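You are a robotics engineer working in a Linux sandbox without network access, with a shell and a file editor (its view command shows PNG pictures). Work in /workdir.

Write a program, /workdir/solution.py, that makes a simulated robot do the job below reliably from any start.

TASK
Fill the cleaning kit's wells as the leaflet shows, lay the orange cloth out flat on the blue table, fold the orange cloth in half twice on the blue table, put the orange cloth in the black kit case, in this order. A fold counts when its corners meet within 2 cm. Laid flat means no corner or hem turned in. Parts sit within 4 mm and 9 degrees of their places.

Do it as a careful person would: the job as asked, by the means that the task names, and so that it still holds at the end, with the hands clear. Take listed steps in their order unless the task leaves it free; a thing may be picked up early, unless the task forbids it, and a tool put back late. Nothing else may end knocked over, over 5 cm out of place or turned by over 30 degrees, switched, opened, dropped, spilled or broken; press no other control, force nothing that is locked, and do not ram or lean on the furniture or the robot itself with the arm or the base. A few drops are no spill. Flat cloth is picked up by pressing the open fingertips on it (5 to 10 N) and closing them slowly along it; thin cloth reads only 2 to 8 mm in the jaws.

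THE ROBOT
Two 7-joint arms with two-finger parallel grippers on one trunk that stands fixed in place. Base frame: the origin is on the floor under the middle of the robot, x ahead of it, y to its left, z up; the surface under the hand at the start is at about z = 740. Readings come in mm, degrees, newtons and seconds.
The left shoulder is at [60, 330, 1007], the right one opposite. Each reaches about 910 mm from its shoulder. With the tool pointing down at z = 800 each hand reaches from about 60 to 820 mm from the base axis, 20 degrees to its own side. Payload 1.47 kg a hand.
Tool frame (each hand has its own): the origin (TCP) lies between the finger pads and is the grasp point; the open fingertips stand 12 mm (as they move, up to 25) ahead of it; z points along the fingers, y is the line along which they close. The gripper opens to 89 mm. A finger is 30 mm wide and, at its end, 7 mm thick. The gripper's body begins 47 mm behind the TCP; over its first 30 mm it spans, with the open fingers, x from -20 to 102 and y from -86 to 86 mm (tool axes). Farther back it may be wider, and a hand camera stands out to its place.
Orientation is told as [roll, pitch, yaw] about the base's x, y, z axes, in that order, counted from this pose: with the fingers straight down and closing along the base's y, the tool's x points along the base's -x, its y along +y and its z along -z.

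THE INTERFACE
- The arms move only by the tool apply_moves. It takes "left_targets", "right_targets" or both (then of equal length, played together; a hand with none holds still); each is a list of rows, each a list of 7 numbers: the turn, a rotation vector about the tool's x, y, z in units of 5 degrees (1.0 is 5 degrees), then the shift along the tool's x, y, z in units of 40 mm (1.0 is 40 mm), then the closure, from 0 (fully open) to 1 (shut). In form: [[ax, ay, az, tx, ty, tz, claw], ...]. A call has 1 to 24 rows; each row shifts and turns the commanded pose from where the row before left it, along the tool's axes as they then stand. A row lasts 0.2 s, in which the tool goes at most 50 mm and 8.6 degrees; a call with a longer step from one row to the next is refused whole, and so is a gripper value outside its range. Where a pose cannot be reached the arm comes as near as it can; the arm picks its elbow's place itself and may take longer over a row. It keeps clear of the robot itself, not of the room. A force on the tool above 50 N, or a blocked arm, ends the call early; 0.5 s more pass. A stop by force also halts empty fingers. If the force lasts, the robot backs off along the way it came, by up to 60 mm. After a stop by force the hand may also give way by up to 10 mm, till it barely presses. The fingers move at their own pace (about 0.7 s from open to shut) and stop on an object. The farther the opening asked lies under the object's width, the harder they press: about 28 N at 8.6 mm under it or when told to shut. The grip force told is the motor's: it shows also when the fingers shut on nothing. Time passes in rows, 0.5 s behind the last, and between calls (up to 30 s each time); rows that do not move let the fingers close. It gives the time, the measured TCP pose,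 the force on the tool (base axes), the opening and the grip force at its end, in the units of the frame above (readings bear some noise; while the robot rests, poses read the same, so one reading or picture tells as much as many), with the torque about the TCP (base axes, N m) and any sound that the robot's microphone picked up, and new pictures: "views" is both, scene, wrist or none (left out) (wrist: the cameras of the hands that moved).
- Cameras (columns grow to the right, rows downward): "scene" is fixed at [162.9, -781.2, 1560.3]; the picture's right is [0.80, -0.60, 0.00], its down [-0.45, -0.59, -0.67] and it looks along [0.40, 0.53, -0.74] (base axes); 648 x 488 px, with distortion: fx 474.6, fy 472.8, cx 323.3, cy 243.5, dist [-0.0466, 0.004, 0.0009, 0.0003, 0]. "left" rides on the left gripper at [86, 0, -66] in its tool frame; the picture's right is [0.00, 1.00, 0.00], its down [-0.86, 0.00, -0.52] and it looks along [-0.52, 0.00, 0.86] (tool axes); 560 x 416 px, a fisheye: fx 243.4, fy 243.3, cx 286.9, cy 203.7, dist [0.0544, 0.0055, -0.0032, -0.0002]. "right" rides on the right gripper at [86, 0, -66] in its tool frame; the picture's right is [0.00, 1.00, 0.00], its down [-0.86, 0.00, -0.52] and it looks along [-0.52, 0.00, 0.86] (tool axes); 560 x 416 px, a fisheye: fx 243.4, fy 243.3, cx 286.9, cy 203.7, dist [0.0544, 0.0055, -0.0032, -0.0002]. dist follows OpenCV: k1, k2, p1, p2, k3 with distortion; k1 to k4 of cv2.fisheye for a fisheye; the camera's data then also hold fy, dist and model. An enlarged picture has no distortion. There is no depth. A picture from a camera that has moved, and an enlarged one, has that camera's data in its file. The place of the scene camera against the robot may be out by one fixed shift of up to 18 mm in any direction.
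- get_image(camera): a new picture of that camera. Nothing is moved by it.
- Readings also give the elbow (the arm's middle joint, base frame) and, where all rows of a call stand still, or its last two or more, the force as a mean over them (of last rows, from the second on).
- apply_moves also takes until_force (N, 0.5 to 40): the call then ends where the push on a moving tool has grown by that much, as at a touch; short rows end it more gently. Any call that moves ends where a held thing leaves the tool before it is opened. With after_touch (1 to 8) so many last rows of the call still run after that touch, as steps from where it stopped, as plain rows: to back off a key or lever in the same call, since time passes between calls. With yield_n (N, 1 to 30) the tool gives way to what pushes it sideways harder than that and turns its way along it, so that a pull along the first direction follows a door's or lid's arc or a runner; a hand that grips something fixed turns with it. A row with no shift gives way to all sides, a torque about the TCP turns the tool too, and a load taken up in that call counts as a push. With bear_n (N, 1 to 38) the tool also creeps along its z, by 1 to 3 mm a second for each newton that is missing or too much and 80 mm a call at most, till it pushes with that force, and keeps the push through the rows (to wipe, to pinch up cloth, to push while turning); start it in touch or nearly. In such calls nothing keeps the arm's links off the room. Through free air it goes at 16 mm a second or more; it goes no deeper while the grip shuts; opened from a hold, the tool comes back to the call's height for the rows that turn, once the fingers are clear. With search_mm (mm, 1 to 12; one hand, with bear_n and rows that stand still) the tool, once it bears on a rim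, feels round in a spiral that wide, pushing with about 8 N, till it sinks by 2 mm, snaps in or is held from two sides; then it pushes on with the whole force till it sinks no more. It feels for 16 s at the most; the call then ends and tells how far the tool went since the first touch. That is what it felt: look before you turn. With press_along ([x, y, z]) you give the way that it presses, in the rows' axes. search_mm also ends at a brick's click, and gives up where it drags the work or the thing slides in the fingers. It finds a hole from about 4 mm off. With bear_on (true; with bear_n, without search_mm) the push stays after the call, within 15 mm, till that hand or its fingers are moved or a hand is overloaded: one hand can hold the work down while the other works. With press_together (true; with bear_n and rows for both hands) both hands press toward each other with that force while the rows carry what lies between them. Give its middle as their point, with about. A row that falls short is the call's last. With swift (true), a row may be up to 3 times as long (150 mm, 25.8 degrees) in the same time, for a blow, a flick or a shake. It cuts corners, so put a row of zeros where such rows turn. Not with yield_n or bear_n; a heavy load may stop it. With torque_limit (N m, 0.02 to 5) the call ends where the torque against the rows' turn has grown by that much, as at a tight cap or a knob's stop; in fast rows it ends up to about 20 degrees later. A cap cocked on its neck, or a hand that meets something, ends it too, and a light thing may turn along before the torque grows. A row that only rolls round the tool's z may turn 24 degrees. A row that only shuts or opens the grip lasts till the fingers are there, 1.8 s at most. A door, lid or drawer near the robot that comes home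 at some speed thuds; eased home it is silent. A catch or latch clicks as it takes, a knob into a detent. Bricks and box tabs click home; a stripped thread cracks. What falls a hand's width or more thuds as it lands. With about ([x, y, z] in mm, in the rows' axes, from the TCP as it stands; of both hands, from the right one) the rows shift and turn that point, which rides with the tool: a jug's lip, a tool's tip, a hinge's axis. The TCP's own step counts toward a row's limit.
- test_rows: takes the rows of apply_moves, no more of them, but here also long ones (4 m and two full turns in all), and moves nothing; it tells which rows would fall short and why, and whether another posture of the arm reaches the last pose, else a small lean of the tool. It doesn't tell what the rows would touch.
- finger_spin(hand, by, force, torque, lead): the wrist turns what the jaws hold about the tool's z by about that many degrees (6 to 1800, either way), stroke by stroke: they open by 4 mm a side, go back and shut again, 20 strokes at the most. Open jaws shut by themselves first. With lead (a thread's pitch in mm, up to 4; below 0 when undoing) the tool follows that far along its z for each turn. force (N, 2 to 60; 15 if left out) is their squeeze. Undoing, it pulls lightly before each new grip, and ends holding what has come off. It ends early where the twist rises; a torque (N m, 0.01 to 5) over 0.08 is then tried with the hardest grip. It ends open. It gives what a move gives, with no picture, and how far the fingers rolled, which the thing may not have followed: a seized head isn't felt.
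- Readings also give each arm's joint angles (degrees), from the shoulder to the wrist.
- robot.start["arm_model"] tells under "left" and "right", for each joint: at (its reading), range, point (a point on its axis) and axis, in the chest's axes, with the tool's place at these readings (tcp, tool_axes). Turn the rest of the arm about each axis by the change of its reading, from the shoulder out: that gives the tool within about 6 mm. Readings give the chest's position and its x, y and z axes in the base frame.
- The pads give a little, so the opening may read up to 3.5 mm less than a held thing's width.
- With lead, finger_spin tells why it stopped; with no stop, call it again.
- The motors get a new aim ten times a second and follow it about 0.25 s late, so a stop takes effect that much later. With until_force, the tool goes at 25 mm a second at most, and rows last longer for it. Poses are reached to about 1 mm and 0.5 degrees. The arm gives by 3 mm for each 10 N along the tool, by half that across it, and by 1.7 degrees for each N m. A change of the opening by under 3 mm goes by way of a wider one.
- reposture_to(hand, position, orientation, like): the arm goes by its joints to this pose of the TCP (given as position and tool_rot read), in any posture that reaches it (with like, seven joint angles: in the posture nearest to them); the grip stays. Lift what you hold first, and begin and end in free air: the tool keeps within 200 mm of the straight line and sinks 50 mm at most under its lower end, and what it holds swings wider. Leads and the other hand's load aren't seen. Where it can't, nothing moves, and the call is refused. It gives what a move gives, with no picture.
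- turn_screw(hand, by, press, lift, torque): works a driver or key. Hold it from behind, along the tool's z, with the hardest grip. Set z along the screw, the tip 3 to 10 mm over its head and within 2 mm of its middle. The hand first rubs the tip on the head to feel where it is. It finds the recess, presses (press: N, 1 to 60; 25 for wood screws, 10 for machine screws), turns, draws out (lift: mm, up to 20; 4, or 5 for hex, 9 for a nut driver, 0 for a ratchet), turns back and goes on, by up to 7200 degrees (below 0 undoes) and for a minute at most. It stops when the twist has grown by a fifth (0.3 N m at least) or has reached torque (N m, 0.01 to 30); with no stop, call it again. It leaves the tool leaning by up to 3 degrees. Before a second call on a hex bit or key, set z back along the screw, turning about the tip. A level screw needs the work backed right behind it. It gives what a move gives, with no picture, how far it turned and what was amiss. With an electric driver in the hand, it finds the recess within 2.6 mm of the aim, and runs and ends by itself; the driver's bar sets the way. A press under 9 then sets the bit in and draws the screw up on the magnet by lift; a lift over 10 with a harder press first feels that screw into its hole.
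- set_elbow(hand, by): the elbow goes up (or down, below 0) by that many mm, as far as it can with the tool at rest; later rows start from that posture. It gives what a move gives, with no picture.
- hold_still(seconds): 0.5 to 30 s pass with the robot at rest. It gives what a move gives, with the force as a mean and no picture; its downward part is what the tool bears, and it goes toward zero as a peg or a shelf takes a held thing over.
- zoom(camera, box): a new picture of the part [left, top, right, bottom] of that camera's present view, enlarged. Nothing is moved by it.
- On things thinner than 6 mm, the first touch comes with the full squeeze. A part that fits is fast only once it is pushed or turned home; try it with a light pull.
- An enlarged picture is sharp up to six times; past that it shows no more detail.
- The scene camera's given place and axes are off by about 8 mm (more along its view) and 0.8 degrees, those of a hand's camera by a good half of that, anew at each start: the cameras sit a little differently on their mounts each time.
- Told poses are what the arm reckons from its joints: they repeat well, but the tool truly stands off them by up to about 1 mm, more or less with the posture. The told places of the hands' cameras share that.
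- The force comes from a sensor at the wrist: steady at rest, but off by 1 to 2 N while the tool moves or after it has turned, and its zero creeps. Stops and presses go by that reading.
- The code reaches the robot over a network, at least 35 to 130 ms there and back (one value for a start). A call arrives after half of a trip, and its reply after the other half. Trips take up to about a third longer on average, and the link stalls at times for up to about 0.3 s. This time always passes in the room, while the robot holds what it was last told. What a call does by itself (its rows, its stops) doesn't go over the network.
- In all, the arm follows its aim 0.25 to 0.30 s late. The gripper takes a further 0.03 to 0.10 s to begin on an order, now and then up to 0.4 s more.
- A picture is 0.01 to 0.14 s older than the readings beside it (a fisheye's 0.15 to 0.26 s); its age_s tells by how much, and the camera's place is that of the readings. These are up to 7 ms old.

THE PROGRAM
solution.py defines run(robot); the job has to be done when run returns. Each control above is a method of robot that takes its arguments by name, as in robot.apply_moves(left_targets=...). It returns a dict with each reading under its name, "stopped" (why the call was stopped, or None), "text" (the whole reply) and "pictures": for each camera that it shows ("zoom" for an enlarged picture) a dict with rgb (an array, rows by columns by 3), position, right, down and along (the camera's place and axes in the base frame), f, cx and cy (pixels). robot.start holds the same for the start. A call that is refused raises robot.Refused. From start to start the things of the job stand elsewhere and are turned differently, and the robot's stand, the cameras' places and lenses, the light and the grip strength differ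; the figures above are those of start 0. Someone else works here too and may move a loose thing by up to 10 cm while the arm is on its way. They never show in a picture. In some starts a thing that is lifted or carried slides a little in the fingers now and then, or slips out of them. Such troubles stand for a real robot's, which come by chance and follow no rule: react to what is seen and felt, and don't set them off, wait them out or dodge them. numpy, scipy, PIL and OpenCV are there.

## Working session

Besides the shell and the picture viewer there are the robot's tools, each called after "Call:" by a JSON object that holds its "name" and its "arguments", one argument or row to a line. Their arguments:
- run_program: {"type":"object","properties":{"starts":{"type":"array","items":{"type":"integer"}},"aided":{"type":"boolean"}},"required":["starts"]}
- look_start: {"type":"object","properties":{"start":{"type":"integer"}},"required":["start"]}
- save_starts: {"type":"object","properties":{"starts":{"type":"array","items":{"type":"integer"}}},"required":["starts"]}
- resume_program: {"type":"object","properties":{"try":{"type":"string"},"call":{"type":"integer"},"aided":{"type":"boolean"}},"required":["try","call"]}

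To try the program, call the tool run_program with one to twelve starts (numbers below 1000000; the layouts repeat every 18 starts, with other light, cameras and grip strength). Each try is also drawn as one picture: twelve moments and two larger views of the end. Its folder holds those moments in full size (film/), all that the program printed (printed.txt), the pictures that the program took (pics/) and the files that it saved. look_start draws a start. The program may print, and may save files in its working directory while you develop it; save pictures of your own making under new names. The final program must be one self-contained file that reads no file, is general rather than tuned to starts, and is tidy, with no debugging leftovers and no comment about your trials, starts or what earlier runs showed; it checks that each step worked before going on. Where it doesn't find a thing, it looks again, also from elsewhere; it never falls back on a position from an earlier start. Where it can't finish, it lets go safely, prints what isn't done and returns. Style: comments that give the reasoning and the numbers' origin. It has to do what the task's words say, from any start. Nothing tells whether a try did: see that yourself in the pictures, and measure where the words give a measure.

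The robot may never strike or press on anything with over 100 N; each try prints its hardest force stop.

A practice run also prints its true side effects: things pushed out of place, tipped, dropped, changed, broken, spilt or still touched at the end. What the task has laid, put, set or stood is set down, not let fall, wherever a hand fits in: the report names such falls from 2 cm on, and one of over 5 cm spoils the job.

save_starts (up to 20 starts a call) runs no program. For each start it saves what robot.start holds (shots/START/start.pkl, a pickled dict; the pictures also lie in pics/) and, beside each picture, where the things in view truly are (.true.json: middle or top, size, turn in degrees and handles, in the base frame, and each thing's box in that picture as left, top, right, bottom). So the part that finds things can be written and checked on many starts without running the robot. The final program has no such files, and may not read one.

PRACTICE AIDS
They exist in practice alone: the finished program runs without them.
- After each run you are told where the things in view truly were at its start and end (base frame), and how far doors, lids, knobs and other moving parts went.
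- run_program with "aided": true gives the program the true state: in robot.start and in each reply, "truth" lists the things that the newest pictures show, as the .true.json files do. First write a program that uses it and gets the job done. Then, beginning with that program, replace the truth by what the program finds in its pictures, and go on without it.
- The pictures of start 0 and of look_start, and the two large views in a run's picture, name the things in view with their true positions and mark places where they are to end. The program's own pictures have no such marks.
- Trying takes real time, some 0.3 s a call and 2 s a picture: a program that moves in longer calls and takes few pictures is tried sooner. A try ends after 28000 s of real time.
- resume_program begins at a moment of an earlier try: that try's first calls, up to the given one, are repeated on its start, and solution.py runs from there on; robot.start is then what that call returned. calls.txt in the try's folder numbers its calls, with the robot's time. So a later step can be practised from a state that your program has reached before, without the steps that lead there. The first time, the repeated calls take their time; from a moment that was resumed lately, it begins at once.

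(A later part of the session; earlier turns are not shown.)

```bash
cd /workdir && sed -n 1,330p src/p4_cloth.py
```

```text
# ------------------------------------------------------------------------ seeing the cloth

SIDE = 297.0  # of the square cloth, measured lying flat
FAR, LEFT, NEAR, RIGHT = range(4)  # its sides

# A place to pinch: a point of the edge, the way into the cloth, how much it looks like a
# corner (0 to 1), and how far along the outline it lies.
Spot = namedtuple('Spot', 'xy inward quality along', defaults=[1.0, 0])


def bell(value, width):
    return np.exp(-0.5 * (value / width) ** 2)


class Hem(namedtuple('Hem', 'left right length score', defaults=[1.0])):
    """Its two ends are spots, named as they lie once the hem faces the robot."""

    def swing(self):
        """Its angle to the table's near edge."""
        return wrap(heading(self.left.xy - self.right.xy) - 90)


def aligned(pics, grid):
    """Shift each camera so that the bare table coincides: postures leave errors of up to 3 mm."""
    matches = [(i, j, table_matches(pics[i], pics[j], grid)) for i, j in combinations(range(len(pics)), 2)]

    def moved(shifts):
        return [remounted(pic, shift) for pic, shift in zip(pics, shifts.reshape(-1, 6))]

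    def misfit(shifts):
        now = moved(shifts)
        prior = shifts.reshape(-1, 6) / [3, 3, 3, 0.5, 0.5, 0.5]
        return np.concatenate([mismatch(now[i], now[j], pairs) for i, j, pairs in matches] + [prior.ravel()])

    return moved(robust_fit(misfit, np.zeros(6 * len(pics))))


def largest_patch(mask):
    contours, _ = cv2.findContours(mask.astype(np.uint8), cv2.RETR_EXTERNAL, cv2.CHAIN_APPROX_NONE)
    return max(contours, key=cv2.contourArea, default=None)


def evenly(loop):
    """A closed curve resampled to points 1 mm apart in plan."""
    loop = np.vstack([loop, loop[:1]])
    run_length = np.append(0, np.cumsum(norm(np.diff(loop[:, :2], axis=0))))
    return np.column_stack([np.interp(np.arange(run_length[-1]), run_length, column) for column in loop.T])


class Shape:
    """The cloth's outline, anticlockwise, with each point's height over the table."""

    def __init__(self, pics, grid):
        depths = []  # for each picture, how deep each place on the table lies in the cloth's silhouette
        for pic in pics:
            contour = largest_patch(grid.share(pic, 'orange') > 0.5)
            mask = cv2.drawContours(np.zeros(grid.xy.shape[:2], np.uint8), [contour], 0, 1, -1)
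            inner, outer = (cv2.distanceTransform(m, cv2.DIST_L2, 5) for m in (mask, 1 - mask))
            depths.append(cv2.GaussianBlur(inner - outer - mask + 0.5, (0, 0), 1))
        loop = evenly(gaussian_filter1d(grid.point(contour[:, 0, ::-1]), 1.2, axis=0, mode='wrap'))
        # A point's height is the one at which it lies on the other silhouettes' edges too.
        heights = np.arange(-3, 70, 0.5)
        pixels = project(pics[-1], at(loop, TABLE_Z))
        trials = np.array([on_plane(pics[-1], pixels, TABLE_Z + height) for height in heights])
        misses = sum(np.minimum(abs(grid.read(depth, on_plane(pic, project(pic, trials), TABLE_Z)[..., :2]) - 0.5), 8)
                     for pic, depth in zip(pics[:-1], depths))
        best = (gaussian_filter1d(misses, 3, axis=1, mode='wrap') + 0.02 * heights[:, None]).argmin(0)
        height = gaussian_filter1d(heights[best], 1.5, mode='wrap')
        points = evenly(on_plane(pics[-1], pixels, TABLE_Z + height[:, None]))
        self.xy, self.height = points[:, :2], points[:, 2] - TABLE_Z
        self.polygon = self.xy.astype(np.float32)
        moments = cv2.moments(self.polygon)
        self.area = moments['m00']
        self.middle = np.array([moments['m10'], moments['m01']]) / self.area

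    def depth(self, xy):
        return cv2.pointPolygonTest(self.polygon, (float(xy[0]), float(xy[1])), True)

    def edges(self, first, last):
        """For every point, the stretch from `first` to `last` mm further on: its start, its
        way, and how much it looks like a hem, which is straight and lies on the table."""
        steps = np.linspace(first, last, 13).astype(int)
        points = np.array([np.roll(self.xy, -step, 0) for step in steps])
        way = unit(points[-1] - points[0])
        stray = abs(cross(points - points[0], way)).max(0)
        height = np.median([np.roll(self.height, -step) for step in steps], 0)
        return points[0], way, bell(stray, 5) * (0.25 + 0.75 * bell(np.maximum(height - 3, 0), 6))

    def corners(self):
        """Likely corners, best first. A creased tip is blunt, so hems that stop short count too."""
        found = []
        for short, trust in ((4, 1.0), (14, 0.85), (26, 0.7)):
            (a, way_a, hem_a), (b, way_b, hem_b) = (self.edges(s * short, s * (short + 36)) for s in (1, -1))
            sine = np.maximum(cross(way_a, way_b), 0.3)
            angle = np.degrees(np.arctan2(cross(way_a, way_b), np.sum(way_a * way_b, 1))) % 360
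            back_a, back_b = cross(a - b, way_b) / sine, cross(a - b, way_a) / sine
            quality = trust * hem_a * hem_b * bell(angle - 90, 15) * bell(back_a - back_b, 15)
            found += map(Spot, a - way_a * back_a[:, None], unit(way_a + way_b), quality, range(len(a)))
        spots = []
        for spot in sorted((s for s in found if s.quality > 0.005), key=lambda s: -s.quality):
            if all(abs(wrap(spot.along - other.along, len(self.xy))) > 45 for other in spots):
                spots.append(spot)
        return spots

    def hems(self):
        """The stretches of the outline that look like a hem or a part of one."""
        corners, found = self.corners(), []
        for first, last in permutations(corners, 2):
            length = (last.along - first.along) % len(self.xy)
            points = np.roll(self.xy, -first.along, 0)[:length]
            low = np.mean(np.roll(self.height, -first.along)[:length] < 5)  # a folded edge stands higher
            # Blunt tips and pleats shorten the outline between them, but nothing lengthens it.
            fit = bell(min(length - SIDE + 15, 0), 60) * bell(max(length - SIDE, 0), 15)
            if norm(first.xy - last.xy) > 170 and abs(cross(points - first.xy, unit(last.xy - first.xy))).max() < 70:
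                found.append(Hem(first, last, length, first.quality * last.quality * fit * min(0.3 + 1.5 * low, 1)))
        for corner in corners:
            for sense in (1, -1):
                end = self.hem_end(corner, sense)
                if end:
                    length = norm(end.xy - corner.xy)
                    found.append(Hem(*(corner, end)[::sense], length, 0.6 * corner.quality ** 2 * length / SIDE))
        return found

    def hem_end(self, corner, sense):
        """Where the hem from this corner ends at a fold, if two hands have room on it till there."""
        points = np.take(self.xy, corner.along + sense * np.arange(int(SIDE)), 0, mode='wrap')
        ways = unit(points[14:] - points[:-14])
        bends = sense * cross(ways[:-14], ways[14:])
        sharp = np.flatnonzero(abs(bends[20:]) > 0.4) + 20
        if not len(sharp) or sharp[0] < 128 or bends[sharp[0]] < 0:
            return None
        end = sharp[0] + 14 + bends[sharp[0]:][:16].argmax()
        spot = Spot(points[end], turned(unit(points[end - 45] - points[end - 5]), -45 * sense))
        return spot if self.depth(spot.xy + 55 * spot.inward) > 15 else None

    def inner_spots(self):
        """Spots 52 inside the corners and, for when none can be had, inside the rest of the outline."""
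        inward = left_of(unit(np.roll(self.xy, -15, 0) - np.roll(self.xy, 15, 0)))
        rest = [Spot(self.xy[i], inward[i], norm(self.xy[i] - self.middle) / 5000) for i in range(0, len(inward), 25)]
        spots = [spot._replace(xy=spot.xy + 52 * spot.inward) for spot in self.corners() + rest]
        return [spot for spot in spots if self.depth(spot.xy) > 15] + [Spot(self.middle, inward[0], 0.001)]

    def quad(self):
        """Where the four best straight edges meet: far left, near left, near right, far right."""
        corners = cv2.boxPoints(cv2.minAreaRect(self.polygon)).astype(float)
        corners = np.array(sorted(corners, key=lambda c: heading(c - self.middle) % 360))
        for _ in range(2):
            lines = []
            for a, b in zip(corners, np.roll(corners, -1, 0)):
                probes = a + np.outer(np.linspace(0.14, 0.86, 30), b - a)
                nearest = self.polygon[norm(self.xy - probes[:, None]).argmin(1)]
                way, point = cv2.fitLine(nearest, cv2.DIST_HUBER, 0, 0.01, 0.01).reshape(2, 2)
                lines.append([*left_of(way), left_of(way) @ point])
            pairs = np.stack([np.roll(lines, 1, 0), lines], 1)
            corners = np.array([np.linalg.lstsq(pair[:, :2], pair[:, 2], rcond=None)[0] for pair in pairs], float)
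        return corners

    def sides(self):
        """The lengths of the far, left, near and right sides."""
        corners = self.quad()
        return norm(corners - np.roll(corners, 1, 0))

    def lacks(self):
        """How far the cloth stops short of each corner of its quad."""
        return -np.array([self.depth(corner) for corner in self.quad()])

    def is_flat(self):
        """The smallest tip that turns in lacks 13 mm, the narrowest hem 20."""
        return self.area > 0.96 * SIDE ** 2 and self.sides().min() > SIDE - 12 and self.lacks().max() < 11


def near_edge(pics, grid, guess):
    """The x at which the blue begins, or the guess if the pictures don't show it."""
    found = []
    for pic in pics:
        blue, seen = grid.share(pic, 'table'), grid.seen(pic) & (grid.share(pic, 'orange') < 0.5)
        rows = np.flatnonzero(abs(grid.xy[:, 0, 0] - guess) < 20)
        if len(rows) > 35:
            clear = seen[rows].all(0) & (blue[rows[:3]].max(0) < 0.1) & (blue[rows[-3:]].min(0) > 0.9)
            found += list(grid.xy[rows[-1], 0, 0] + 0.5 - blue[rows].sum(0)[clear])
    return float(np.median(found)) if len(found) > 60 else guess


def cloth_in(pic, grid):
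    """The middle of the cloth as the picture shows it and whether all of it is in view, or None."""
    contour = largest_patch(grid.share(pic, 'orange') > 0.5)
    if contour is None or cv2.contourArea(contour) * grid.cell ** 2 < 2000:
        return None
    rows, cols = contour[:, 0, ::-1].T
    in_view = cv2.erode(grid.seen(pic).astype(np.uint8), disc(3), borderValue=0)
    points = grid.xy[rows, cols]
    return (points.min(0) + points.max(0)) / 2, bool(in_view[rows, cols].all())


# ---------------------------------------------------------------------- handling the cloth

class Cloth:
    """Lays the cloth flat, folds it and stows it."""
    GAP = 55.0  # jaws before a pinch
    OVERHANG = 20.0  # so much stands out level over the table's edge; any more of it droops

    def __init__(self, arms, eyes, table, case, seen):
        self.arms, self.eyes, self.table, self.case = arms, eyes, table, case
        self.clearance = table.clearance(case)
        # The work is done at the table's near edge, in a lane where the right hand has 100
        # beside the case and the left wrist stays 300 from its own shoulder.
        beside = case.point(outline(0, CASE_HALF)[0])[:, 1].max() + 100 + SIDE / 2
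        lane = self.clearance[:, abs(table.grid.xy[0, :, 1] - beside) < SIDE]
        seen_edge = np.median(table.grid.xy[(lane > 40).argmax(0), 0, 0]) - 40
        self.edge = self.feel_edge(seen_edge, max(beside, 260) - SIDE / 2 + 20)
        self.place = np.array([self.edge + 40 + SIDE / 2, max(beside, 375 - self.edge / 2)])
        self.where = self.place if seen is None else seen
        self.open_way = np.zeros(2)  # from the folded cloth's middle to where its corners lie

    def feel_edge(self, x, y):
        """Touch the table's edge, seen at about x, with the side of a finger, which is 30 wide."""
        arms, hand = self.arms, 'right'
        for away in (30, 60):
            start = by_tips(hand, (x - away, y), -18, 180, (0, 45))
            self.lean_right(start)
            arms.travel({hand: start + [0, 0, 45, 0, 0, 0]}, gaps={hand: 6})
            found = (not arms.feel({hand: start}, step=10, until_force=6)
                     and arms.feel({hand: arms.shifted(hand, (140, 0))}, step=1.25, until_force=3))
            edge = arms.tips(hand)[0] + 15
            arms.move({hand: [arms.shifted(hand, (-12, 0)), arms.shifted(hand, (-12, 0), 80)]}, step=15)
            if found:
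                return edge
        raise Setback("the table's edge is not where it was seen")

    def lean_right(self, q):
        """Bring the right hand near a pose at the edge. Rows alone may flip its wrist and drop the elbow."""
        with suppress(self.arms.robot.Refused):
            self.arms.reposture('right', q + [40, -130, TABLE_Z + 210 - q[2], 0, 0, 0], [45, -15, 5, 150, 90, 25, -35])

    def look(self, hand='left', half=270.0, height=450.0):
        """Find the cloth's outline, beginning where it was last."""
        self.arms.park(OTHER[hand])
        elsewhere = [self.place + (0, y) for y in (0, 280, -250)]
        for _ in range(6):
            pics = self.eyes.views(hand, self.where, half, height)
            grid = Grid(self.where, half + 60)
            found = [cloth_in(pic, grid) for pic in pics]
            if all(f and f[1] for f in found):
                pics = aligned(pics, grid)
                error = near_edge(pics, grid, self.edge) - self.edge  # up to 6, and a fold would double it
                shape = Shape([dict(pic, position=pic['position'] - (error, 0, 0)) for pic in pics], grid)
                self.where = shape.middle
                return shape
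            if any(found):
                self.where = np.mean([f[0] for f in found if f], 0)
            elif elsewhere:
                self.where = elsewhere.pop(0)
            half, height = 330.0, 450.0
        raise Setback('the orange cloth is not to be seen')

    # ---- pinching and letting go

    def pluck(self, hand, xy, yaw):
        """Draw up a ridge between both fingers, which takes the top layer alone."""
        force = self.press({hand: by_tips(hand, xy, 12, yaw, gap=self.GAP)}, self.GAP, 7)
        self.arms.grip({hand: 0}, rows=12, bear_n=force)
        self.arms.grip({hand: 0})
        self.check_hold([hand])

    def holds(self, hand):
        return self.arms.opening[hand] < 1 and self.arms.gap(hand) > 0.7  # one layer reads 1.5 or more

    def check_hold(self, hands):
        if not all(map(self.holds, hands)):
            raise Setback('the cloth is not in the fingers')

    def carry(self, paths, **options):
        self.arms.move(paths, **options)
        self.check_hold(paths)

    def drop(self):
        """After a setback, lower what is still held onto the table, let go and back out."""
        arms = self.arms
        hands = list(filter(self.holds, HANDS))
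        for hand in HANDS:
            if hand not in hands:
                self.back_out(hand)
        if hands:
            held = np.mean([arms.tcp(hand) for hand in hands], 0)
            self.where = held[:2]
            if held[2] > TABLE_Z + 100 and (held[0] < self.edge + 60 or self.case.distance(held[:2]) < 120):
                self.where = self.place  # it hangs up to 420 long, beside the table or over the case
                arms.feel({hand: arms.shifted(hand, self.place - held[:2], TABLE_Z + 420 - held[2]) for hand in hands})
            arms.feel({hand: arms.shifted(hand, z=min(TABLE_Z + 65 - arms.tcp(hand)[2], 0)) for hand in hands},
                      step=25, until_force=8)
            arms.grip(dict.fromkeys(hands, self.GAP))
            for hand in hands:
                self.back_out(hand)

    def back_out(self, hand):
        """Open the hand, draw it back along its fingers and park it."""
        arms = self.arms
        arms.grip({hand: max(arms.opening[hand], self.GAP)})
        if arms.tcp(hand)[2] < TABLE_Z + 100:
            arms.feel({hand: arms.pose(hand) - [*70 * arms.axes(hand)[:, 2], 0, 0, 0]}, step=15)
        arms.park(hand)

    # ---- laying flat

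    def lay_flat(self, folded):
        """Look, make the move that suits what is seen, and so on till the cloth lies flat."""
        done = ['hem'] * 4 if folded else ['']  # a doubled hem looks like a single one
        for _ in range(24):
            shape = self.look()
            lacks, share = shape.lacks(), shape.area / SIDE ** 2
            hem = max(shape.hems(), key=lambda h: h.score * bell(h.swing(), 280), default=None)
            try:
                if self.case.distance(shape.middle) < 60:
                    done.append('fetch')
                    self.fetch(shape)
                elif shape.xy[:, 0].min() < self.edge + 5 and done[-1] != 'back':
                    done.append('back')
                    self.draw_back(shape)
                elif share > 0.9 and done[-1] != 'smooth' and 8 < lacks.max() < 35:
                    done.append('smooth')
                    self.smooth(shape)
                elif shape.is_flat():
                    return shape
                elif not hem or hem.score < 0.12 or share < 0.3 or done.count('hem') > 3 or done[-2:] == ['turn'] * 2:
                    done = ['one']
                    self.lay_by_one(shape)
                elif self.can_pull(hem):
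                    done.append('hem')
```

```bash
cd /workdir && sed -n 331,640p src/p4_cloth.py; cat src/p5_run.py
```

```text
                    self.lay_by_hem(hem, shape)
                else:
                    done.append('turn')
                    self.push(shape.middle, self.place + (60, -20), -hem.swing())
            except Setback as setback:
                print(f'laying the cloth flat: {setback}')
                self.drop()
        raise Setback('the cloth does not lie flat')

    def spots(self, shape):
        """Places to pluck. A folded cloth only falls open if it is hung from where its corners lie."""
        spots, way, self.open_way = shape.inner_spots(), self.open_way, np.zeros(2)
        return [spot for spot in spots if unit(spot.xy - shape.middle) @ way > 0.8] or spots

    def fetch(self, shape):
        """Bring the cloth back from the case."""
        def from_walls(xy):
            in_tray = TRAY_HALF - abs(turned(xy - self.case.point(TRAY_MIDDLE), -self.case.yaw)).max()
            return max(in_tray, self.case.distance(xy))

        self.arms.park('left')
        self.pluck('right', max((spot.xy for spot in self.spots(shape)), key=from_walls), 180)
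        self.carry({'right': self.arms.shifted('right', z=390)}, step=25)
        self.drop()

    def draw_back(self, shape):
        """Draw the cloth from the table's edge by its far part."""
        xy = shape.middle + (0.55 * (shape.xy[:, 0].max() - shape.middle[0]), 0)
        self.push(xy, xy + (self.edge + 55 - shape.xy[:, 0].min(), 0), 0)
        self.where = self.where + shape.middle - xy

    def smooth(self, shape):
        """Stroke out the tips that stand up or lie turned over.

        The inner finger pins the cloth; a lean of 4 lets the outer one skim it as the jaws open.
        """
        arms, hand = self.arms, 'left'
        for corner, lack in zip(shape.quad(), shape.lacks()):
            if 8 < lack < 35:
                outward, gap = unit(corner - shape.middle), max(2 * lack + 15, 52)
                yaw = closing_along(hand, corner, outward)
                start, end = (by_tips(hand, corner - outward * (gap - g / 2), 12 + g * 0.035, yaw, 4 * outward, g)
                              for g in (6, gap))
                force = self.press({hand: start}, 6, 6)
                arms.feel({hand: arms.pose(hand) + end - start}, step=2, gaps={hand: gap}, bear_n=force)
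                arms.grip({hand: gap})
                arms.move({hand: arms.shifted(hand, z=50)}, step=20)

    def press(self, poses, gap, force):
        """Bear on the cloth from poses that are 12 over it. Gives the force to keep asking for."""
        arms = self.arms
        arms.travel({hand: q + [0, 0, 28, 0, 0, 0] for hand, q in poses.items()}, gaps=dict.fromkeys(poses, gap))
        arms.move(poses, step=10)
        return arms.bear(poses, force)

    def lay_by_one(self, shape):
        """Hang the cloth from near one corner and draw it over the table's edge.

        That lays the opposite corner open, with half of each of its hems at the least.
        """
        arms, hand = self.arms, 'left'

        def merit(spot):
            lean = by_tips(hand, spot.xy, 0, 180)[4:]  # a lean lifts one finger off the cloth
            return spot.quality * bell(norm(lean), 6) * self.has_room(spot.xy)

        spot = max(self.spots(shape), key=merit)
        if not merit(spot):
            raise Setback('no part of the cloth can be pinched')
        self.pluck(hand, spot.xy, closing_along(hand, spot.xy, spot.inward))
        path = [by_tips(hand, (self.edge + x, self.place[1] + 10), z, ABREAST[hand], (lean, 0))
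                for x, z, lean in ((170, 410, 0), (-12, 410, -15), (-12, 280, -15), (250, 110, 0), (400, 30, 0))]
        self.carry({hand: [arms.shifted(hand, z=150), path[0]]}, step=35)
        self.carry({hand: path[1:]}, step=25)
        arms.grip({hand: self.GAP}, rows=3)
        arms.move({hand: arms.shifted(hand, (-10, 0), 70)}, step=20)
        self.where = self.place + (50, 0)

    def has_room(self, xy):
        return self.table.grid.read(self.clearance, [xy])[0] > 25 and self.case.distance(xy) > 50

    def lay_by_hem(self, hem, shape):
        """Hang the cloth from a hem and draw it over the table's edge, which wipes out pleats.

        A part of a hem will do, for the hem at right angles to it then comes to lie whole.
        The cloth is turned over, so a tip that was tucked under can be stroked out afterward.
        """
        ends = dict(zip(HANDS, self.pull(hem, self.place[1] + SIDE / 2)))
        self.get_ready(ends)
        if not self.take(ends, 1 if shape.area > 0.9 * SIDE ** 2 else 3):
            raise Setback('the hem is not in the fingers')
        starts = {hand: self.arms.tips(hand)[:2] for hand in HANDS}
        # Ahead, up, roll, lean inward and lean back; the last keeps the right wrist from straightening and flipping.
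        stops = ((60, 70, 45, 56, 10), (150, 120, 90, 58, 22), (150, 330, 90, 55, 25), (-8, 330, 90, 55, 25),
                 (-8, 255, 90, 55, 25), (35, 190, 90, 55, 25), (190, 90, 120, 56, 10), (290, 40, 160, 50, 0),
                 (350, 14, 175, 45, 0))
        self.carry({hand: [by_tips(hand, starts[hand] + (x, -2 * side), z, 180 + side * roll, (-back, -side * lean))
                           for x, z, roll, lean, back in stops] for hand, side in SIDEWAYS.items()}, step=22)
        self.where = np.mean(list(starts.values()), 0) + (200, 0)
        self.withdraw(HANDS)

    # ---- working at the table's edge

    def slide(self, paths, gap):
        """Bear on the cloth under the paths' first poses and follow them; the cloth goes along."""
        arms = self.arms
        force = self.press({hand: path[0] for hand, path in paths.items()}, gap, 5)
        arms.feel({hand: path[1:] + arms.pose(hand) - path[0] for hand, path in paths.items()},
                  step=12, turn=4, bear_n=force)
        arms.move({hand: arms.shifted(hand, z=60) for hand in paths}, step=20)

    def push(self, xy, goal, angle):
        """Slide and turn the cloth with the open fingers of one hand."""
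        self.arms.park('right')
        q = by_tips('left', xy, 12, mid_yaw('left', xy) - angle / 2, gap=MAX_GAP)
        self.slide({'left': np.array([q, q + [*(goal - xy), 0, angle, 0, 0]])}, MAX_GAP)
        self.where = goal

    def pulling(self, hem, y):
        """Paths that draw a hem's ends over the table's edge with the left one at y, and where they end.

        Each hand bears on the diagonal of its corner and turns that corner square to the edge.
        """
        middle, width, angle = (hem.left.xy + hem.right.xy) / 2, norm(hem.left.xy - hem.right.xy), hem.swing()
        straight = max(width, min(hem.length, SIDE) - 6)
        goal, paths = np.array([self.edge - self.OVERHANG, y - straight / 2]), {}
        inset, lean = np.interp(width, [120, 220], [48, 62]), np.interp(width, [120, 220], [28, 12])
        for hand, spot in zip(HANDS, hem):
            side, path = SIDEWAYS[hand], []
            twist = wrap(heading(spot.inward) + 45 * side - angle)
            for rest in (1, 2 / 3, 1 / 3, 0):
                outward = side * direction(90 + rest * angle)
                corner = goal + rest * (middle - goal) + outward * (straight + rest * (width - straight)) / 2
                turn = rest * (angle + twist)
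                xy = corner + inset * direction(turn - 45 * side)
                back = np.interp(norm(xy - SHOULDER[hand][:2]), [190, 270], [16, 0])  # or the elbow is bent to its stop
                path.append(by_tips(hand, xy, 12, 180 + turn, -lean * outward - (back, 0)))
            paths[hand] = np.array(path)
        return paths, goal + np.outer([1, -1], [0, straight / 2])

    def can_pull(self, hem):
        """Beyond 55 degrees one arm is in the other's way."""
        paths, _ = self.pulling(hem, self.place[1])
        return abs(hem.swing()) < 55 and all(stretch(hand, path[0]) < 615 and self.has_room(path[0, :2])
                                             for hand, path in paths.items())

    def pull(self, hem, y):
        """Slide the cloth by the ends of a hem, as a single layer buckles ahead of a finger."""
        paths, corners = self.pulling(hem, y)
        self.slide(paths, 6)
        self.where = corners.mean(0) + (SIDE / 2, 0)
        return corners

    def take_at_edge(self, shape, side, hands=HANDS):
        """Slide the cloth till that side juts out over the near edge, and take its ends.

        The jaws bend the hems up, which draws the far corners along by up to 20. Gives the
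        corners as they lay before that, and the far ones' shift in x.
        """
        corners, layers = np.roll(shape.quad(), NEAR - side, 0), round(SIDE ** 2 / shape.area)
        lengths = norm(corners[[1, 2]] - corners[[0, 3]])
        # Four layers droop less, and the shortest of them has to come between the jaws too.
        goal = np.array([self.edge - self.OVERHANG - 6 * (layers > 2), self.place[1] + SIDE / 2 * ('left' in hands)])
        self.open_way = unit((-1, -1))
        for slack in (4, 5, 6, 7, 8, 8):
            near_left = np.array([goal[0], corners[1, 1]]) if abs(corners[1, 1] - goal[1]) < 30 else goal
            if max(norm(corners[1] - near_left), abs(corners[2, 0] - goal[0])) > slack:
                angle = wrap(heading(corners[1] - corners[2]) - 90)
                if layers == 1:
                    hem = Hem(Spot(corners[1], direction(angle - 45)), Spot(corners[2], direction(angle + 45)), 0)
                    self.pull(hem, near_left[1])
                else:
                    self.push(corners.mean(0), near_left + turned(corners.mean(0) - corners[1], -angle), -angle)
            else:
                ends, grid = {hand: corners[1 + HANDS.index(hand)] for hand in hands}, Grid(corners[::3].mean(0), 180)
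                self.get_ready(ends)
                before = self.far_edge(grid)
                if self.take(ends, layers):
                    shifts = np.ma.masked_outside(self.far_edge(grid) - before, -30, 30)
                    if shifts.count() < 80:  # an arm hides it
                        return corners, np.zeros(2)
                    line = siegelslopes(shifts.compressed(), grid.xy[0, ~shifts.mask, 1])
                    return corners, np.polyval(list(line), corners[::3, 1])
            now = self.look(half=220, height=380)
            if now.area < 0.9 * shape.area:
                break
            # What droops is foreshortened, so the near corners are measured off from the far ones.
            corners = now.quad()
            ways = corners[[1, 2]] - corners[[0, 3]]
            corners[1:3] = corners[[0, 3]] + unit(ways) * np.maximum(lengths, norm(ways))[:, None]
        raise Setback("the cloth could not be taken at the table's edge")

    def far_edge(self, grid):
        """For each of the grid's columns, the row at which the scene camera sees orange give way to blue.

        That camera's place is off by up to 40, so only a change between two such looks tells anything.
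        """
        rgb = grid.draw(self.eyes.zoom('scene', at(grid.xy[::40, ::40].reshape(-1, 2), TABLE_Z))).astype(int)
        warmth = rgb[..., 0] - rgb[..., 2]
        border = np.minimum(warmth[:-8], -warmth[8:]) > 20
        return np.ma.array(np.indices(border.shape)[0], mask=~border).max(0)

    def lower_finger(self, hand, corner, gap, depth, away, z):
        """The pose with the lower fingertip so far in from the corner, off the table's edge and up."""
        way, rise = np.array([0, -SIDEWAYS[hand]]), gap / 2 * np.sqrt(0.5)
        return by_tips(hand, (self.edge - 17 - away, corner[1]) + way * (depth + rise), z + rise, 180, 45 * way, gap)

    def get_ready(self, corners):
        """Hold the hands open over their corners.

        The wider the jaws, the higher the upper finger passes over the cloth; but on a
        short side two of them would meet.
        """
        if 'left' not in corners:
            self.arms.park('left')
        gap = 56.0 if 0 < np.ptp([corner[1] for corner in corners.values()]) < 210 else MAX_GAP
        poses = {hand: self.lower_finger(hand, corner, gap, -19, 8, 45) for hand, corner in corners.items()}
        self.lean_right(poses['right'])
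        self.arms.travel(poses, gaps=dict.fromkeys(corners, gap))

    def take(self, corners, layers):
        """Close the jaws on both faces of the overhang, reaching 26 in from each hand's corner.

        Tells whether the cloth lies flat between the jaws; if not, they let go again.
        """
        arms, wide = self.arms, self.arms.opening['right']
        ways = {hand: np.array([0, -SIDEWAYS[hand]]) for hand in corners}
        free = {hand: arms.force(hand) for hand in corners}

        def go(stops, step):
            arms.move({hand: [self.lower_finger(hand, corners[hand], *stop) for stop in stops] for hand in corners},
                      step=step, gaps=dict.fromkeys(corners, stops[-1][0]))

        closing = [(gap, 26 + layers // 4 * 3, 0, 2 - 11 * gap / wide) for gap in np.linspace(wide, 0, 4)]
        # Once the finger touches, it only moves up and outward, or it would roll the corner under.
        go([(wide, -19, 8, -34), (wide, 32, 0, -34), (wide, 27, 5, -16), closing[0]], 10)
        go(closing[1:], 1.8)
        arms.grip(dict.fromkeys(corners, 0))
        for _ in range(3):  # closing pulls the cloth taut between two hands, whose arms give 0.7 mm a newton
            pull = min((arms.force(hand) - free[hand])[:2] @ way for hand, way in ways.items())
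            if pull > 1.5 and len(ways) == 2:
                arms.move({hand: arms.shifted(hand, 0.6 * pull * way) for hand, way in ways.items()})
        flat = all(0.7 < arms.gap(hand) < 2.5 + 1.5 * layers for hand in corners)
        if not flat:
            go(closing[-2::-1], 3)
            go([(wide, 6, 4, 0), (wide, -19, 8, 5), (wide, -19, 8, 55)], 10)
        return flat

    def withdraw(self, hands, by=30.0):
        """Raise the upper finger alone, then draw the lower one out from under the cloth.

        A folded edge springs open to some 15 mm and would stay caught in narrower jaws.
        """
        arms, gap = self.arms, 40.0
        backs = {hand: -unit(arms.pose(hand)[4:]) for hand in hands}
        rise = (gap - 6) / 2 * np.sqrt(0.5)
        arms.feel({hand: arms.shifted(hand, -rise * back, rise) for hand, back in backs.items()},
                  step=2.5, gaps=dict.fromkeys(hands, gap))
        arms.move({hand: [arms.shifted(hand, by * back, 10), arms.shifted(hand, (by + 10) * back, 80)]
                   for hand, back in backs.items()}, step=10)

    def fold(self, shape, side, slides_on):
        """Turn one side over onto the opposite one. Once let go, it slides on by so much."""
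        lengths = np.roll(shape.sides(), NEAR - side)[[LEFT, RIGHT]].clip(SIDE - 1, SIDE + 10)
        corners, drawn = self.take_at_edge(shape, side)
        far, paths = corners[::3], {}
        aside = np.mean(far - corners[1:3], 0)[1]
        for hand, near_x, far_x in zip(HANDS, far[:, 0] - lengths, far[:, 0] + drawn):
            start, sign = self.arms.tips(hand)[:2], SIDEWAYS[hand]
            end = np.array([far_x - (start[0] - near_x) - slides_on, start[1] + aside - sign])
            paths[hand] = []
            for share in np.linspace(0, 1, 13)[1:]:  # an arc low enough never to pull at the lower half
                cosine, sine = direction(180 * share)
                xy = start + (end - start) * (1 - cosine) / 2 - (0, 2 * sign * sine)
                lean = (-14 * sine, -sign * (45 + 14 * sine))
                paths[hand].append(by_tips(hand, xy, 2 + 95 * sine + 14 * share, 180 + 175 * sign * share, lean))
        self.carry(paths, step=18)
        self.where, self.open_way = np.average(corners, 0, [2, 1, 1, 2]), unit((1, -1))
        self.withdraw(HANDS)
        folded = self.look(half=210, height=330)
        # The upper half hides the lower corners, so their distance is told from the outline: what
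        # it lands aside adds to the width, and half of what it lands short adds to the depth.
        # The limits leave some 5 of the 20 allowed for the layers' height and for stowing.
        excess = folded.sides() - [norm(far[0] - far[1]), SIDE / 2] * 2
        beyond = np.mean(folded.quad()[::3, 0] - far[:, 0] - drawn)
        if (abs(excess) > [12, 10] * 2).any() or beyond > 10 or folded.lacks().max() > 14:
            raise Setback('the corners do not meet')
        return folded

    def stow(self, shape):
        """Hang the packet from its four open corners, which keeps them together, and trail it into the tray."""
        hand = 'right'
        self.take_at_edge(shape, RIGHT, [hand])
        xy = self.arms.tips(hand)[:2]
        self.carry({hand: [by_tips(hand, xy + shift, z, yaw, (0, 45))
                           for shift, z, yaw in ((25, 60, 150), (75, 140, 105), (110, 240, 90))]}, step=15)
        tray, skew = self.case.point(TRAY_MIDDLE), wrap(self.case.yaw, 90)
        # It hangs 200 long, so at 195 its closed corner touches down in the tray's far right corner.
        stops = [by_tips(hand, tray + turned(xy, skew), z, yaw + skew, 45 * direction(450 - yaw + skew))
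                 for xy, z, yaw in (((80, -66), 240, 225), ((80, -66), 195, 225), ((18, -22), 135, 215),
                                    ((-40, 16), 70, 195), ((-73, 37), 18, 182))]
        self.carry({hand: [by_tips(hand, tray + (40, 150), 250, 160, (-42, 15)), stops[0]]}, step=25)
        self.carry({hand: stops[1:]}, step=10)
        self.where, self.open_way = tray, unit((-1, 1))
        self.withdraw([hand], 26)
        packet = self.look(hand, half=150, height=330)
        outside = abs(turned(packet.xy - tray, -self.case.yaw)).max() > TRAY_HALF + 4
        if outside or abs(packet.sides() - SIDE / 2 + 5).max() > 22 or packet.lacks()[1] > 10:
            raise Setback('the cloth does not lie folded in the tray')


# --------------------------------------------------------------------------------- the job

def do_job(arms, to_do):
    """Works through the list and strikes off what is done."""
    eyes = Eyes(arms)
    pics = eyes.calibrate()
    table = Table(pics['left'] + pics['right'])
    kit = Kit(arms, eyes, table)
    kit.fill()
    del to_do[0]
    sightings = [found[0] for found in (cloth_in(pic, table.grid) for pic in pics['left']) if found]
    cloth = Cloth(arms, eyes, table, kit.case, np.mean(sightings, 0) if sightings else None)
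    cloth_steps = to_do[:]
    for attempt in range(5):  # a fold that fails its check is shaken out and made anew
        to_do[:] = cloth_steps
        shape = cloth.lay_flat(folded=attempt > 0)
        del to_do[0]
        try:
            shape = cloth.fold(cloth.fold(shape, NEAR, slides_on=4), RIGHT, slides_on=9)
            del to_do[0]
            kit.fill()  # finds the case again and checks the wells
            cloth.case = kit.case
            cloth.stow(shape)
            del to_do[0]
            return
        except Setback as setback:
            print(f'{to_do[0]}: {setback}')
            cloth.drop()


def run(robot):
    to_do = ["filling the kit's wells", 'laying the cloth flat', 'folding the cloth', 'putting the cloth in the case']
    arms = Arms(robot)
    try:
        do_job(arms, to_do)
    except (Setback, robot.Refused) as reason:
        print(f'giving up: {reason}')
    for hand in HANDS:
        with suppress(Setback, robot.Refused):
            arms.set_down(hand)
            arms.park(hand)
    print('not done: ' + '; '.join(to_do) if to_do else 'all done')
```

```bash
cd /workdir && cat src/p3_kit.py
```

```text
# --------------------------------------------------------------------------------- kit

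# The kit's sizes were triangulated from wrist pictures. The case's frame has its origin in
# the middle of the case and its first axis pointing from the tray to the wells.
CASE_HALF = np.array([140.0, 102.0])
TRAY_MIDDLE, TRAY_HALF = np.array([-36.0, 0.0]), 97.0
INSERT_MIDDLE, INSERT_HALF = np.array([100.5, 0.0]), np.array([38.0, 100.0])
FLOOR_Z, INSERT_Z, RIM_Z = TABLE_Z + 4, TABLE_Z + 28, TABLE_Z + 30

Part = namedtuple('Part', [
    'name', 'round', 'half', 'height',  # half is that of its footprint
    'grip',  # the TCP's height over its foot, which keeps the fingertips above the insert
    'well',  # in the case's frame
    'mark', 'mark_area',  # the colour that tells it from afar, and that patch's least and greatest area
    'mark_height',  # which the mark stays under in the well, but not when standing on the insert
    'body', 'top', 'top_area', 'top_rgb'])  # the colours of its body and of the patch on its top
PARTS = (  # in the leaflet's order
    Part('solvent bottle', True, (17, 17), 87, 61, (102, 62), 'cap blue', (70, 600), 100,
         'white', 'blue', 250, (30, 60, 180)),
    Part('swab tube', True, (11.5, 11.5), 82, 63, (102, 2), 'amber', (110, 1900), 70,
         'amber', 'dark', 410, (25, 25, 30)),
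    Part('reel cleaner', False, (28, 14), 72, 62, (102, -60), 'green', (800, 6000), 70,
         'green', 'white', 270, (160, 160, 160)),
)


def outline(middle, half, is_round=False):
    """Points some 4 mm apart round a circle or rectangle, and the outward normals there."""
    if is_round:
        normals = direction(np.arange(0, 360, 12))
        return middle + normals * half[0], normals
    points, normals = [], []
    for normal in direction(np.arange(0, 360, 90)):
        length = abs(left_of(normal)) @ half - 4
        for along in np.arange(-length, length + 1, 4):
            points.append(middle + normal * half + along * left_of(normal))
            normals.append(normal)
    return np.array(points), np.array(normals)


class Case(namedtuple('Case', 'xy yaw')):
    def point(self, local):
        return self.xy + turned(local, self.yaw)

    def distance(self, points):
        """How far the points lie outside the case."""
        return norm(np.maximum(abs(turned(points - self.xy, -self.yaw)) - CASE_HALF, 0))

    def on_insert(self, points, margin=0.0):
        return np.all(abs(turned(points - self.xy, -self.yaw) - INSERT_MIDDLE) < INSERT_HALF + margin, -1)

    def fitted(self, pics, reach, only=None):
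        """Fit the pale insert's edges, or with the yaw kept the rim of one part's well only."""
        rims = [outline(np.array(p.well), np.add(p.half, 0.6), p.round) for p in ([only] if only else PARTS)]
        edges = [(p, -n) for p, n in rims] + ([] if only else [outline(INSERT_MIDDLE, INSERT_HALF)])
        local, darkward = (np.concatenate(e) for e in zip(*edges))
        case = self
        for span in (reach, reach / 2, 2.5):
            steps = np.arange(-span, span, 0.25)
            points, normals = case.point(local), turned(darkward, case.yaw)
            lines = at(points[:, None] + steps[:, None] * normals[:, None], INSERT_Z)
            pale = np.concatenate([map_coordinates(pic['rgb'].min(2).astype(float),
                                                   project(pic, lines).T[::-1], order=1, mode='nearest').T
                                   for pic in pics])
            drop = -gaussian_filter1d(pale, 2, order=1) / 0.25
            clear = drop.max(1) > 10  # grey levels per mm; the grain makes less than half of that
            if clear.mean() < 0.3:
                return None
            lever = np.radians(np.sum(left_of(points - case.xy) * normals, 1)) * (only is None)
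            effect = np.tile(np.column_stack([normals, lever]), (len(pics), 1))[clear]
            found = steps[drop.argmax(1)][clear]
            change = robust_fit(lambda c: np.append(effect @ c - found, 0.01 * c), np.zeros(3))
            case = Case(case.xy + change[:2], case.yaw + change[2])
        return case if np.sum(abs(effect @ change - found) < 1.5) > 0.35 * len(clear) else None


def find_case(pics, centre):
    """Match a dark tray beside a pale insert, with table all round, at every place and yaw."""
    grid = Grid(centre, 400, 4.0)
    seen = np.maximum(sum(grid.seen(pic, INSERT_Z).astype(np.float32) for pic in pics), 1)
    shares = [sum(grid.share(pic, colour, INSERT_Z) for pic in pics) / seen
              for colour in ('dark', 'white', 'table')]
    best, case = 0.2, None
    for yaw in range(0, 360, 5):
        local = turned(Grid((0, 0), 200, grid.cell).xy, -yaw)
        outside = np.max(abs(local) - CASE_HALF, -1)
        zones = (np.all(abs(local - TRAY_MIDDLE) < TRAY_HALF, -1),
                 np.all(abs(local - INSERT_MIDDLE) < INSERT_HALF, -1), (outside > 4) & (outside < 24))
        score = np.prod([cv2.filter2D(share, -1, zone / zone.sum(), borderType=cv2.BORDER_CONSTANT)
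                         for share, zone in zip(shares, zones)], 0)
        if score.max() > best:
            best, case = score.max(), Case(grid.xy.reshape(-1, 2)[score.argmax()], yaw)
    return case and case.fitted(pics, 14)


def find_mark(pics, part):
    """Triangulate the part's mark. The drawings on the leaflet are too small to pass for it."""
    sightings = []
    for number, pic in enumerate(pics):
        mask = cv2.morphologyEx(coloured(pic['rgb'], part.mark).astype(np.uint8), cv2.MORPH_OPEN, disc(1))
        _, _, stats, middles = cv2.connectedComponentsWithStats(cv2.morphologyEx(mask, cv2.MORPH_CLOSE, disc(5)))
        for label in np.argsort(-stats[1:, cv2.CC_STAT_AREA])[:6] + 1:
            way = rays(pic, middles[label])
            solid_angle = stats[label, cv2.CC_STAT_AREA] * (way @ pic['along']) ** 3 / pic['f'] ** 2
            sightings.append((number, pic['position'], np.eye(3) - np.outer(way, way), solid_angle))
    best, mark = 0.0, None
    for group in (*combinations(sightings, 2), *combinations(sightings, 3)):
        numbers, origins, across, solid_angles = (np.array(column) for column in zip(*group))
        if len(set(numbers)) < len(group):
            continue
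        point = np.linalg.lstsq(across.sum(0), np.einsum('nij,nj->i', across, origins), rcond=None)[0]
        miss = norm(np.einsum('nij,nj->ni', across, point - origins)).max()
        areas = solid_angles * norm(point - origins) ** 2
        fits = (miss < 10 and -5 < point[2] - TABLE_Z < 125 and areas.min() > 0.2 * part.mark_area[0]
                and part.mark_area[0] < areas.max() < part.mark_area[1])
        score = np.sqrt(areas).sum() * (1 - miss / 30)
        if fits and score > best:
            best, mark = score, point
    return mark


def patch_near(grid, mask, xy, area):
    """The middle, heading and width of the nearest patch of about that area, if there is one."""
    count, labels, stats, _ = cv2.connectedComponentsWithStats(mask.astype(np.uint8))
    patches = [grid.xy[labels == label] for label in range(1, count)
               if 0.55 < stats[label, cv2.CC_STAT_AREA] * grid.cell ** 2 / area < 2.2]
    if not patches:
        return None
    points = min(patches, key=lambda p: norm(p.mean(0) - xy))
    spreads, ways = np.linalg.eigh(np.cov(points.T))
    return points.mean(0), heading(ways[:, 1]), np.sqrt(12 * spreads[0])


class Table:
    """Where the table top is free: places that some picture shows bare or under the cloth."""

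    def __init__(self, pics):
        self.grid = Grid((550, 50), 640, 4.0)
        self.free = np.zeros(self.grid.xy.shape[:2], bool)
        self.add(pics)

    def add(self, pics):
        for pic in pics:
            self.free |= self.grid.share(pic, 'table') + self.grid.share(pic, 'orange') > 0.5

    def clearance(self, case):
        """A map of the distance to the table's edge and the leaflet; case and parts don't count."""
        free = (self.free | (case.distance(self.grid.xy) < 20)).astype(np.uint8)
        free = cv2.morphologyEx(cv2.medianBlur(free, 5), cv2.MORPH_CLOSE, disc(10))
        return cv2.distanceTransform(free, cv2.DIST_L2, 5) * self.grid.cell


class Kit:
    """Stands the three parts in their wells with the right hand."""
    HAND = 'right'
    CARRY_Z = TABLE_Z + 118  # a part's foot clears the seated bottle even after sliding 25 in the fingers
    SEARCH = np.array([(560, -180), (520, -360), (560, 20), (660, -220)], float)  # covers its reach

    def __init__(self, arms, eyes, table):
        self.arms, self.eyes, self.table = arms, eyes, table
        self.case, self.marks = None, {}

    def survey(self):
        """Find the case and the parts afresh, since any of them may have been moved."""
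        pics, case, self.marks = [], None, {}
        for centre in self.SEARCH:
            pics = pics[-2:] + self.eyes.views(self.HAND, centre, 330)
            self.table.add(pics[-3:])
            case = case or find_case(pics[-3:], centre)
            for part in PARTS:
                mark = None if part in self.marks else find_mark(pics, part)
                if mark is not None:
                    self.marks[part] = mark
            if case and len(self.marks) == len(PARTS):
                break
        if not case:
            raise Setback('the kit case is not to be seen')
        self.case = case

    def seated(self, part):
        mark = self.marks.get(part)
        return (mark is not None and norm(mark[:2] - self.case.point(part.well)) < 13
                and mark[2] < TABLE_Z + part.mark_height)

    def fill(self):
        self.arms.park(OTHER[self.HAND])
        for _ in range(12):
            self.survey()
            missing = [part for part in PARTS if not self.seated(part)]
            found = [part for part in missing if part in self.marks]
            if not found:
                break
            try:
                self.insert(found[0], *self.pick(found[0]))
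            except Setback as setback:
                print(f'{found[0].name}: {setback}')
                with suppress(Setback):  # it may slip on the way back too
                    self.put_back(found[0])
        if missing:
            raise Setback('not in its well: ' + ', '.join(part.name for part in missing))

    def top(self, part, xy):
        """The patch on top of the standing part, as the camera sees it from where it is."""
        z = self.foot(xy) + part.height
        pic, grid = self.eyes.shot(self.HAND, square(xy, 45, z)), Grid(xy, 45, 0.3)
        mask = cv2.morphologyEx(grid.share(pic, part.top, z), cv2.MORPH_OPEN, disc(8)) > 0.5
        return patch_near(grid, mask, xy, part.top_area)

    def flank(self, part, xy):
        """The body of a part that has fallen over; the closing bridges its label."""
        z = self.foot(xy) + part.half[1]
        pic, grid = self.eyes.shot(self.HAND, square(xy, 95, z)), Grid(xy, 95)
        mask = grid.share(pic, part.body, z) * ~self.case.on_insert(grid.xy, 8)
        mask = cv2.morphologyEx(cv2.morphologyEx(mask, cv2.MORPH_OPEN, disc(2)), cv2.MORPH_CLOSE, disc(14))
        return patch_near(grid, mask > 0.5, xy, 65 * sum(part.half))

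    def stand_up(self, part, xy, axis, seen_width):
        """Take a part that has fallen over across its body and stand it in the empty tray."""
        arms, hand = self.arms, self.HAND
        width = min(2 * np.array(part.half), key=lambda w: abs(w - seen_width))
        floor = self.foot(xy) - TABLE_Z

        def facing(way):
            middle = mid_yaw(hand, xy)
            return middle + np.clip(wrap(heading(way) - middle), -165, 165)

        def unlike_top(way):
            with suppress(Setback):
                arms.travel({hand: self.eyes.over(hand, xy + 150 * way, 225, facing(-way), tilt=0)})
            z = TABLE_Z + floor + sum(part.half) - width / 2
            rgb = Grid(xy + 40 * way, 10).draw(self.eyes.shot(hand, square(xy, 60, z)), z)
            return np.percentile(norm(rgb - np.array(part.top_rgb)), 10)

        footward = -min((direction(axis), -direction(axis)), key=unlike_top)
        # The camera has to be on the top's side. Where it has no room, the part is first laid in the tray as it is.
        sense = max((1, -1), key=lambda s: self.room(part, xy, facing(s * footward), width + 16, 130))
        # The camera lets the hand lean 15 toward the top here, which leaves 75 for setting down.
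        # The body's middle is 35 from the foot, so the fingers hold it at a height of 47.
        grip = by_tips(hand, xy - 12 * footward, floor + 7, facing(sense * footward), 15 * (sense > 0) * footward, width)
        arms.travel({hand: grip + [0, 0, 60, 0, 0, 0]}, gaps={hand: width + 16})
        arms.move({hand: grip}, step=10, until_force=6)
        self.close_on(width)
        lean, tray = grip[4:] @ footward, self.case.point(TRAY_MIDDLE)
        pitch, heights = (min(90 - lean, 80), (170, 68, 40)) if sense > 0 else (lean, (170, 35, 5))
        down = [by_tips(hand, tray, height, 120, -pitch * direction(120), width) for height in heights]
        arms.move({hand: [arms.shifted(hand, z=130), by_tips(hand, tray, 170, 120), *down[:2]]}, step=25)
        arms.feel({hand: down[2]}, step=3, until_force=3)
        arms.grip({hand: width + 22}, rows=4)
        arms.move({hand: arms.shifted(hand, z=120)}, step=20)
        arms.move({hand: by_tips(hand, tray, 200, 120)})

    def close_on(self, width):
        self.arms.grip({self.HAND: 0})
        if abs(self.arms.gap(self.HAND) - width + 1) > 5:
            self.arms.grip({self.HAND: width + 18})
            raise Setback('the fingers did not close on it')

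    def still_there(self, part, xy):
        """Whether the part's colour shows where it should, and hardly anywhere else near by."""
        levels = (self.foot(xy), self.foot(xy) + part.height)
        pic = self.eyes.shot(self.HAND, np.vstack([square(xy, 45, z) for z in levels]))
        ring = outline(xy, [norm(part.half)], True)[0]
        hull = cv2.convexHull(project(pic, np.vstack([at(ring, z) for z in levels])).astype(np.int32))
        mask = coloured(pic['rgb'], part.mark)
        inside = cv2.fillConvexPoly(np.zeros(mask.shape, np.uint8), hull, 1) & mask
        return inside.mean() > max(0.003, 0.7 * mask.mean())

    def foot(self, xy):
        """The height of what a part at xy stands on."""
        if self.case.distance(xy) > 0:
            return TABLE_Z
        return INSERT_Z if self.case.on_insert(xy) else FLOOR_Z

    def room(self, part, xy, yaw, gap, camera=102):
        """How much room the hand has there, counted up to 20 mm."""
        # In the hand's own plan: the knuckles stand 30 outside the pads, the camera 102 to one side.
        knuckles = xy + turned(outline(np.zeros(2), np.array([15, gap / 2 + 30]))[0], yaw)
        body = xy + turned([(-camera, 20), (-camera, -20), (45, 0)], yaw)
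        room = self.table.grid.read(self.table.clearance(self.case), np.vstack([knuckles, body])).min()
        for other, mark in self.marks.items():
            if other != part:
                room = min(room, norm(knuckles - mark[:2]).min() - other.half[0])
        return min(room, 20.0)

    def locate(self, part):
        """Where the part stands, and the heading of its long side."""
        arms, hand = self.arms, self.HAND
        xy = self.marks[part][:2]
        for _ in range(3):  # from straight above, an error of height doesn't shift the top
            arms.travel({hand: self.eyes.over(hand, xy, self.foot(xy) - TABLE_Z + 225, tilt=0)})
            top = self.top(part, xy)
            if not top:
                break
            if norm(top[0] - xy) < 6:
                return top[:2]
            xy = top[0]
        flank = self.flank(part, xy)
        if flank:
            self.stand_up(part, *flank)
            raise Setback('it had fallen over')
        if part.top != 'dark' or self.foot(xy) != FLOOR_Z:
            raise Setback('it is no longer where it was seen')
        for yaw in (180, 90):  # a dark cap doesn't show in the tray, so the fingers make up the survey's error of 8
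            arms.travel({hand: pose(at(xy, FLOOR_Z + part.height + 38), yaw)}, gaps={hand: 2 * part.half[0] + 26})
            arms.move({hand: pose(at(xy, FLOOR_Z + part.grip - 15), yaw)}, step=10, until_force=6)
            arms.grip({hand: 2 * part.half[0] - 3}, rows=8)
            self.let_go()
        return xy, 0.0

    def pick(self, part):
        """Lift the part. Gives the hand's yaw against the part's long side, and its pitch."""
        arms, hand = self.arms, self.HAND
        xy, long_side = self.locate(part)
        foot = self.foot(xy)
        # Each grip is a yaw and the width that it closes on; the jaws open 9 mm wider a side.
        if part.round:
            grips = [(yaw, 2 * part.half[0]) for yaw in range(75, 286, 15)]
        else:
            grips = [(180 + wrap(long_side + turn, 180), 2 * half) for turn, half in zip((90, 0), part.half)]
        yaw, width = max(grips, key=lambda g: self.room(part, xy, g[0], g[1] + 18) - abs(g[0] - 180) / 40 - g[1] / 8)
        arms.travel({hand: pose(at(xy, foot + part.height + 38), yaw)}, gaps={hand: width + 18})
        if not self.still_there(part, xy):
            raise Setback('it was moved')
        arms.move({hand: pose(at(xy, foot + part.grip), yaw)}, step=10, until_force=6)
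        self.close_on(width)
        pitch = arms.pose(hand)[4:] @ direction(yaw)  # far out the hand leans; the pads undo only the sideways part
        arms.move({hand: arms.shifted(hand, z=self.CARRY_Z - foot)}, step=25)
        return yaw - long_side, pitch

    def insert(self, part, twist, pitch):
        arms, hand = self.arms, self.HAND

        def yaw():
            return 180.0 if part.round else 180 + wrap(self.case.yaw + twist + 45, 180) - 45

        for _ in range(3):
            well = self.case.point(part.well)
            above = self.eyes.over(hand, well, 0, yaw(), tilt=0)
            above[2] = self.CARRY_Z + part.grip
            arms.move({hand: above}, step=22)
            pic = self.eyes.shot(hand, square(well, 110, INSERT_Z))
            case = self.case.fitted([pic], 10)
            case = case and case.fitted([pic], 3, only=part)
            if not case:
                raise Setback('the case is no longer where it was seen')
            self.case = case
            if norm(case.point(part.well) - well) < 6:
                break
        high, low, home = (pose(at(self.case.point(part.well), z + part.grip), yaw(), pitch * direction(yaw()))
                           for z in (self.CARRY_Z, INSERT_Z + 30, FLOOR_Z - 12))
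        arms.move({hand: [high, low]}, step=25)
        creep = np.clip(arms.force(hand)[2], -3, 3)
        arms.feel({hand: home}, step=3, until_force=4)
        inside = max(INSERT_Z + part.grip - 5, arms.tcp(hand)[2] - 10)  # it may have slid down in the fingers
        arms.grip({hand: 0}, rows=12, bear_n=7 + creep)
        if arms.force(hand)[2] < 4 + creep:  # it has only now slipped off the rim
            arms.feel({hand: arms.shifted(hand, z=home[2] - arms.tcp(hand)[2])}, step=3, until_force=5)
        if arms.tcp(hand)[2] > inside:
            felt = arms.grip({hand: 0}, rows=4, bear_n=8, search_mm=5)
            if arms.tcp(hand)[2] > inside and 'held from two sides' not in (felt or ''):
                raise Setback('it did not go into its well')
        self.let_go()

    def let_go(self):
        self.arms.grip({self.HAND: self.arms.gap(self.HAND) + 14})
        self.arms.move({self.HAND: self.arms.shifted(self.HAND, z=70)}, step=20)

    def put_back(self, part):
        """After a setback, stand what the hand still holds where it came from."""
        arms, hand = self.arms, self.HAND
        if arms.opening[hand] < 1 and arms.gap(hand) > 10:
            xy, yaw = self.marks[part][:2], arms.pose(hand)[3]
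            z = self.foot(xy) + part.grip
            arms.travel({hand: pose(at(xy, z + 25), yaw)}, height=self.CARRY_Z + part.grip, step=30)
            arms.feel({hand: pose(at(xy, z - 10), yaw)}, step=3, until_force=4)
            self.let_go()
```

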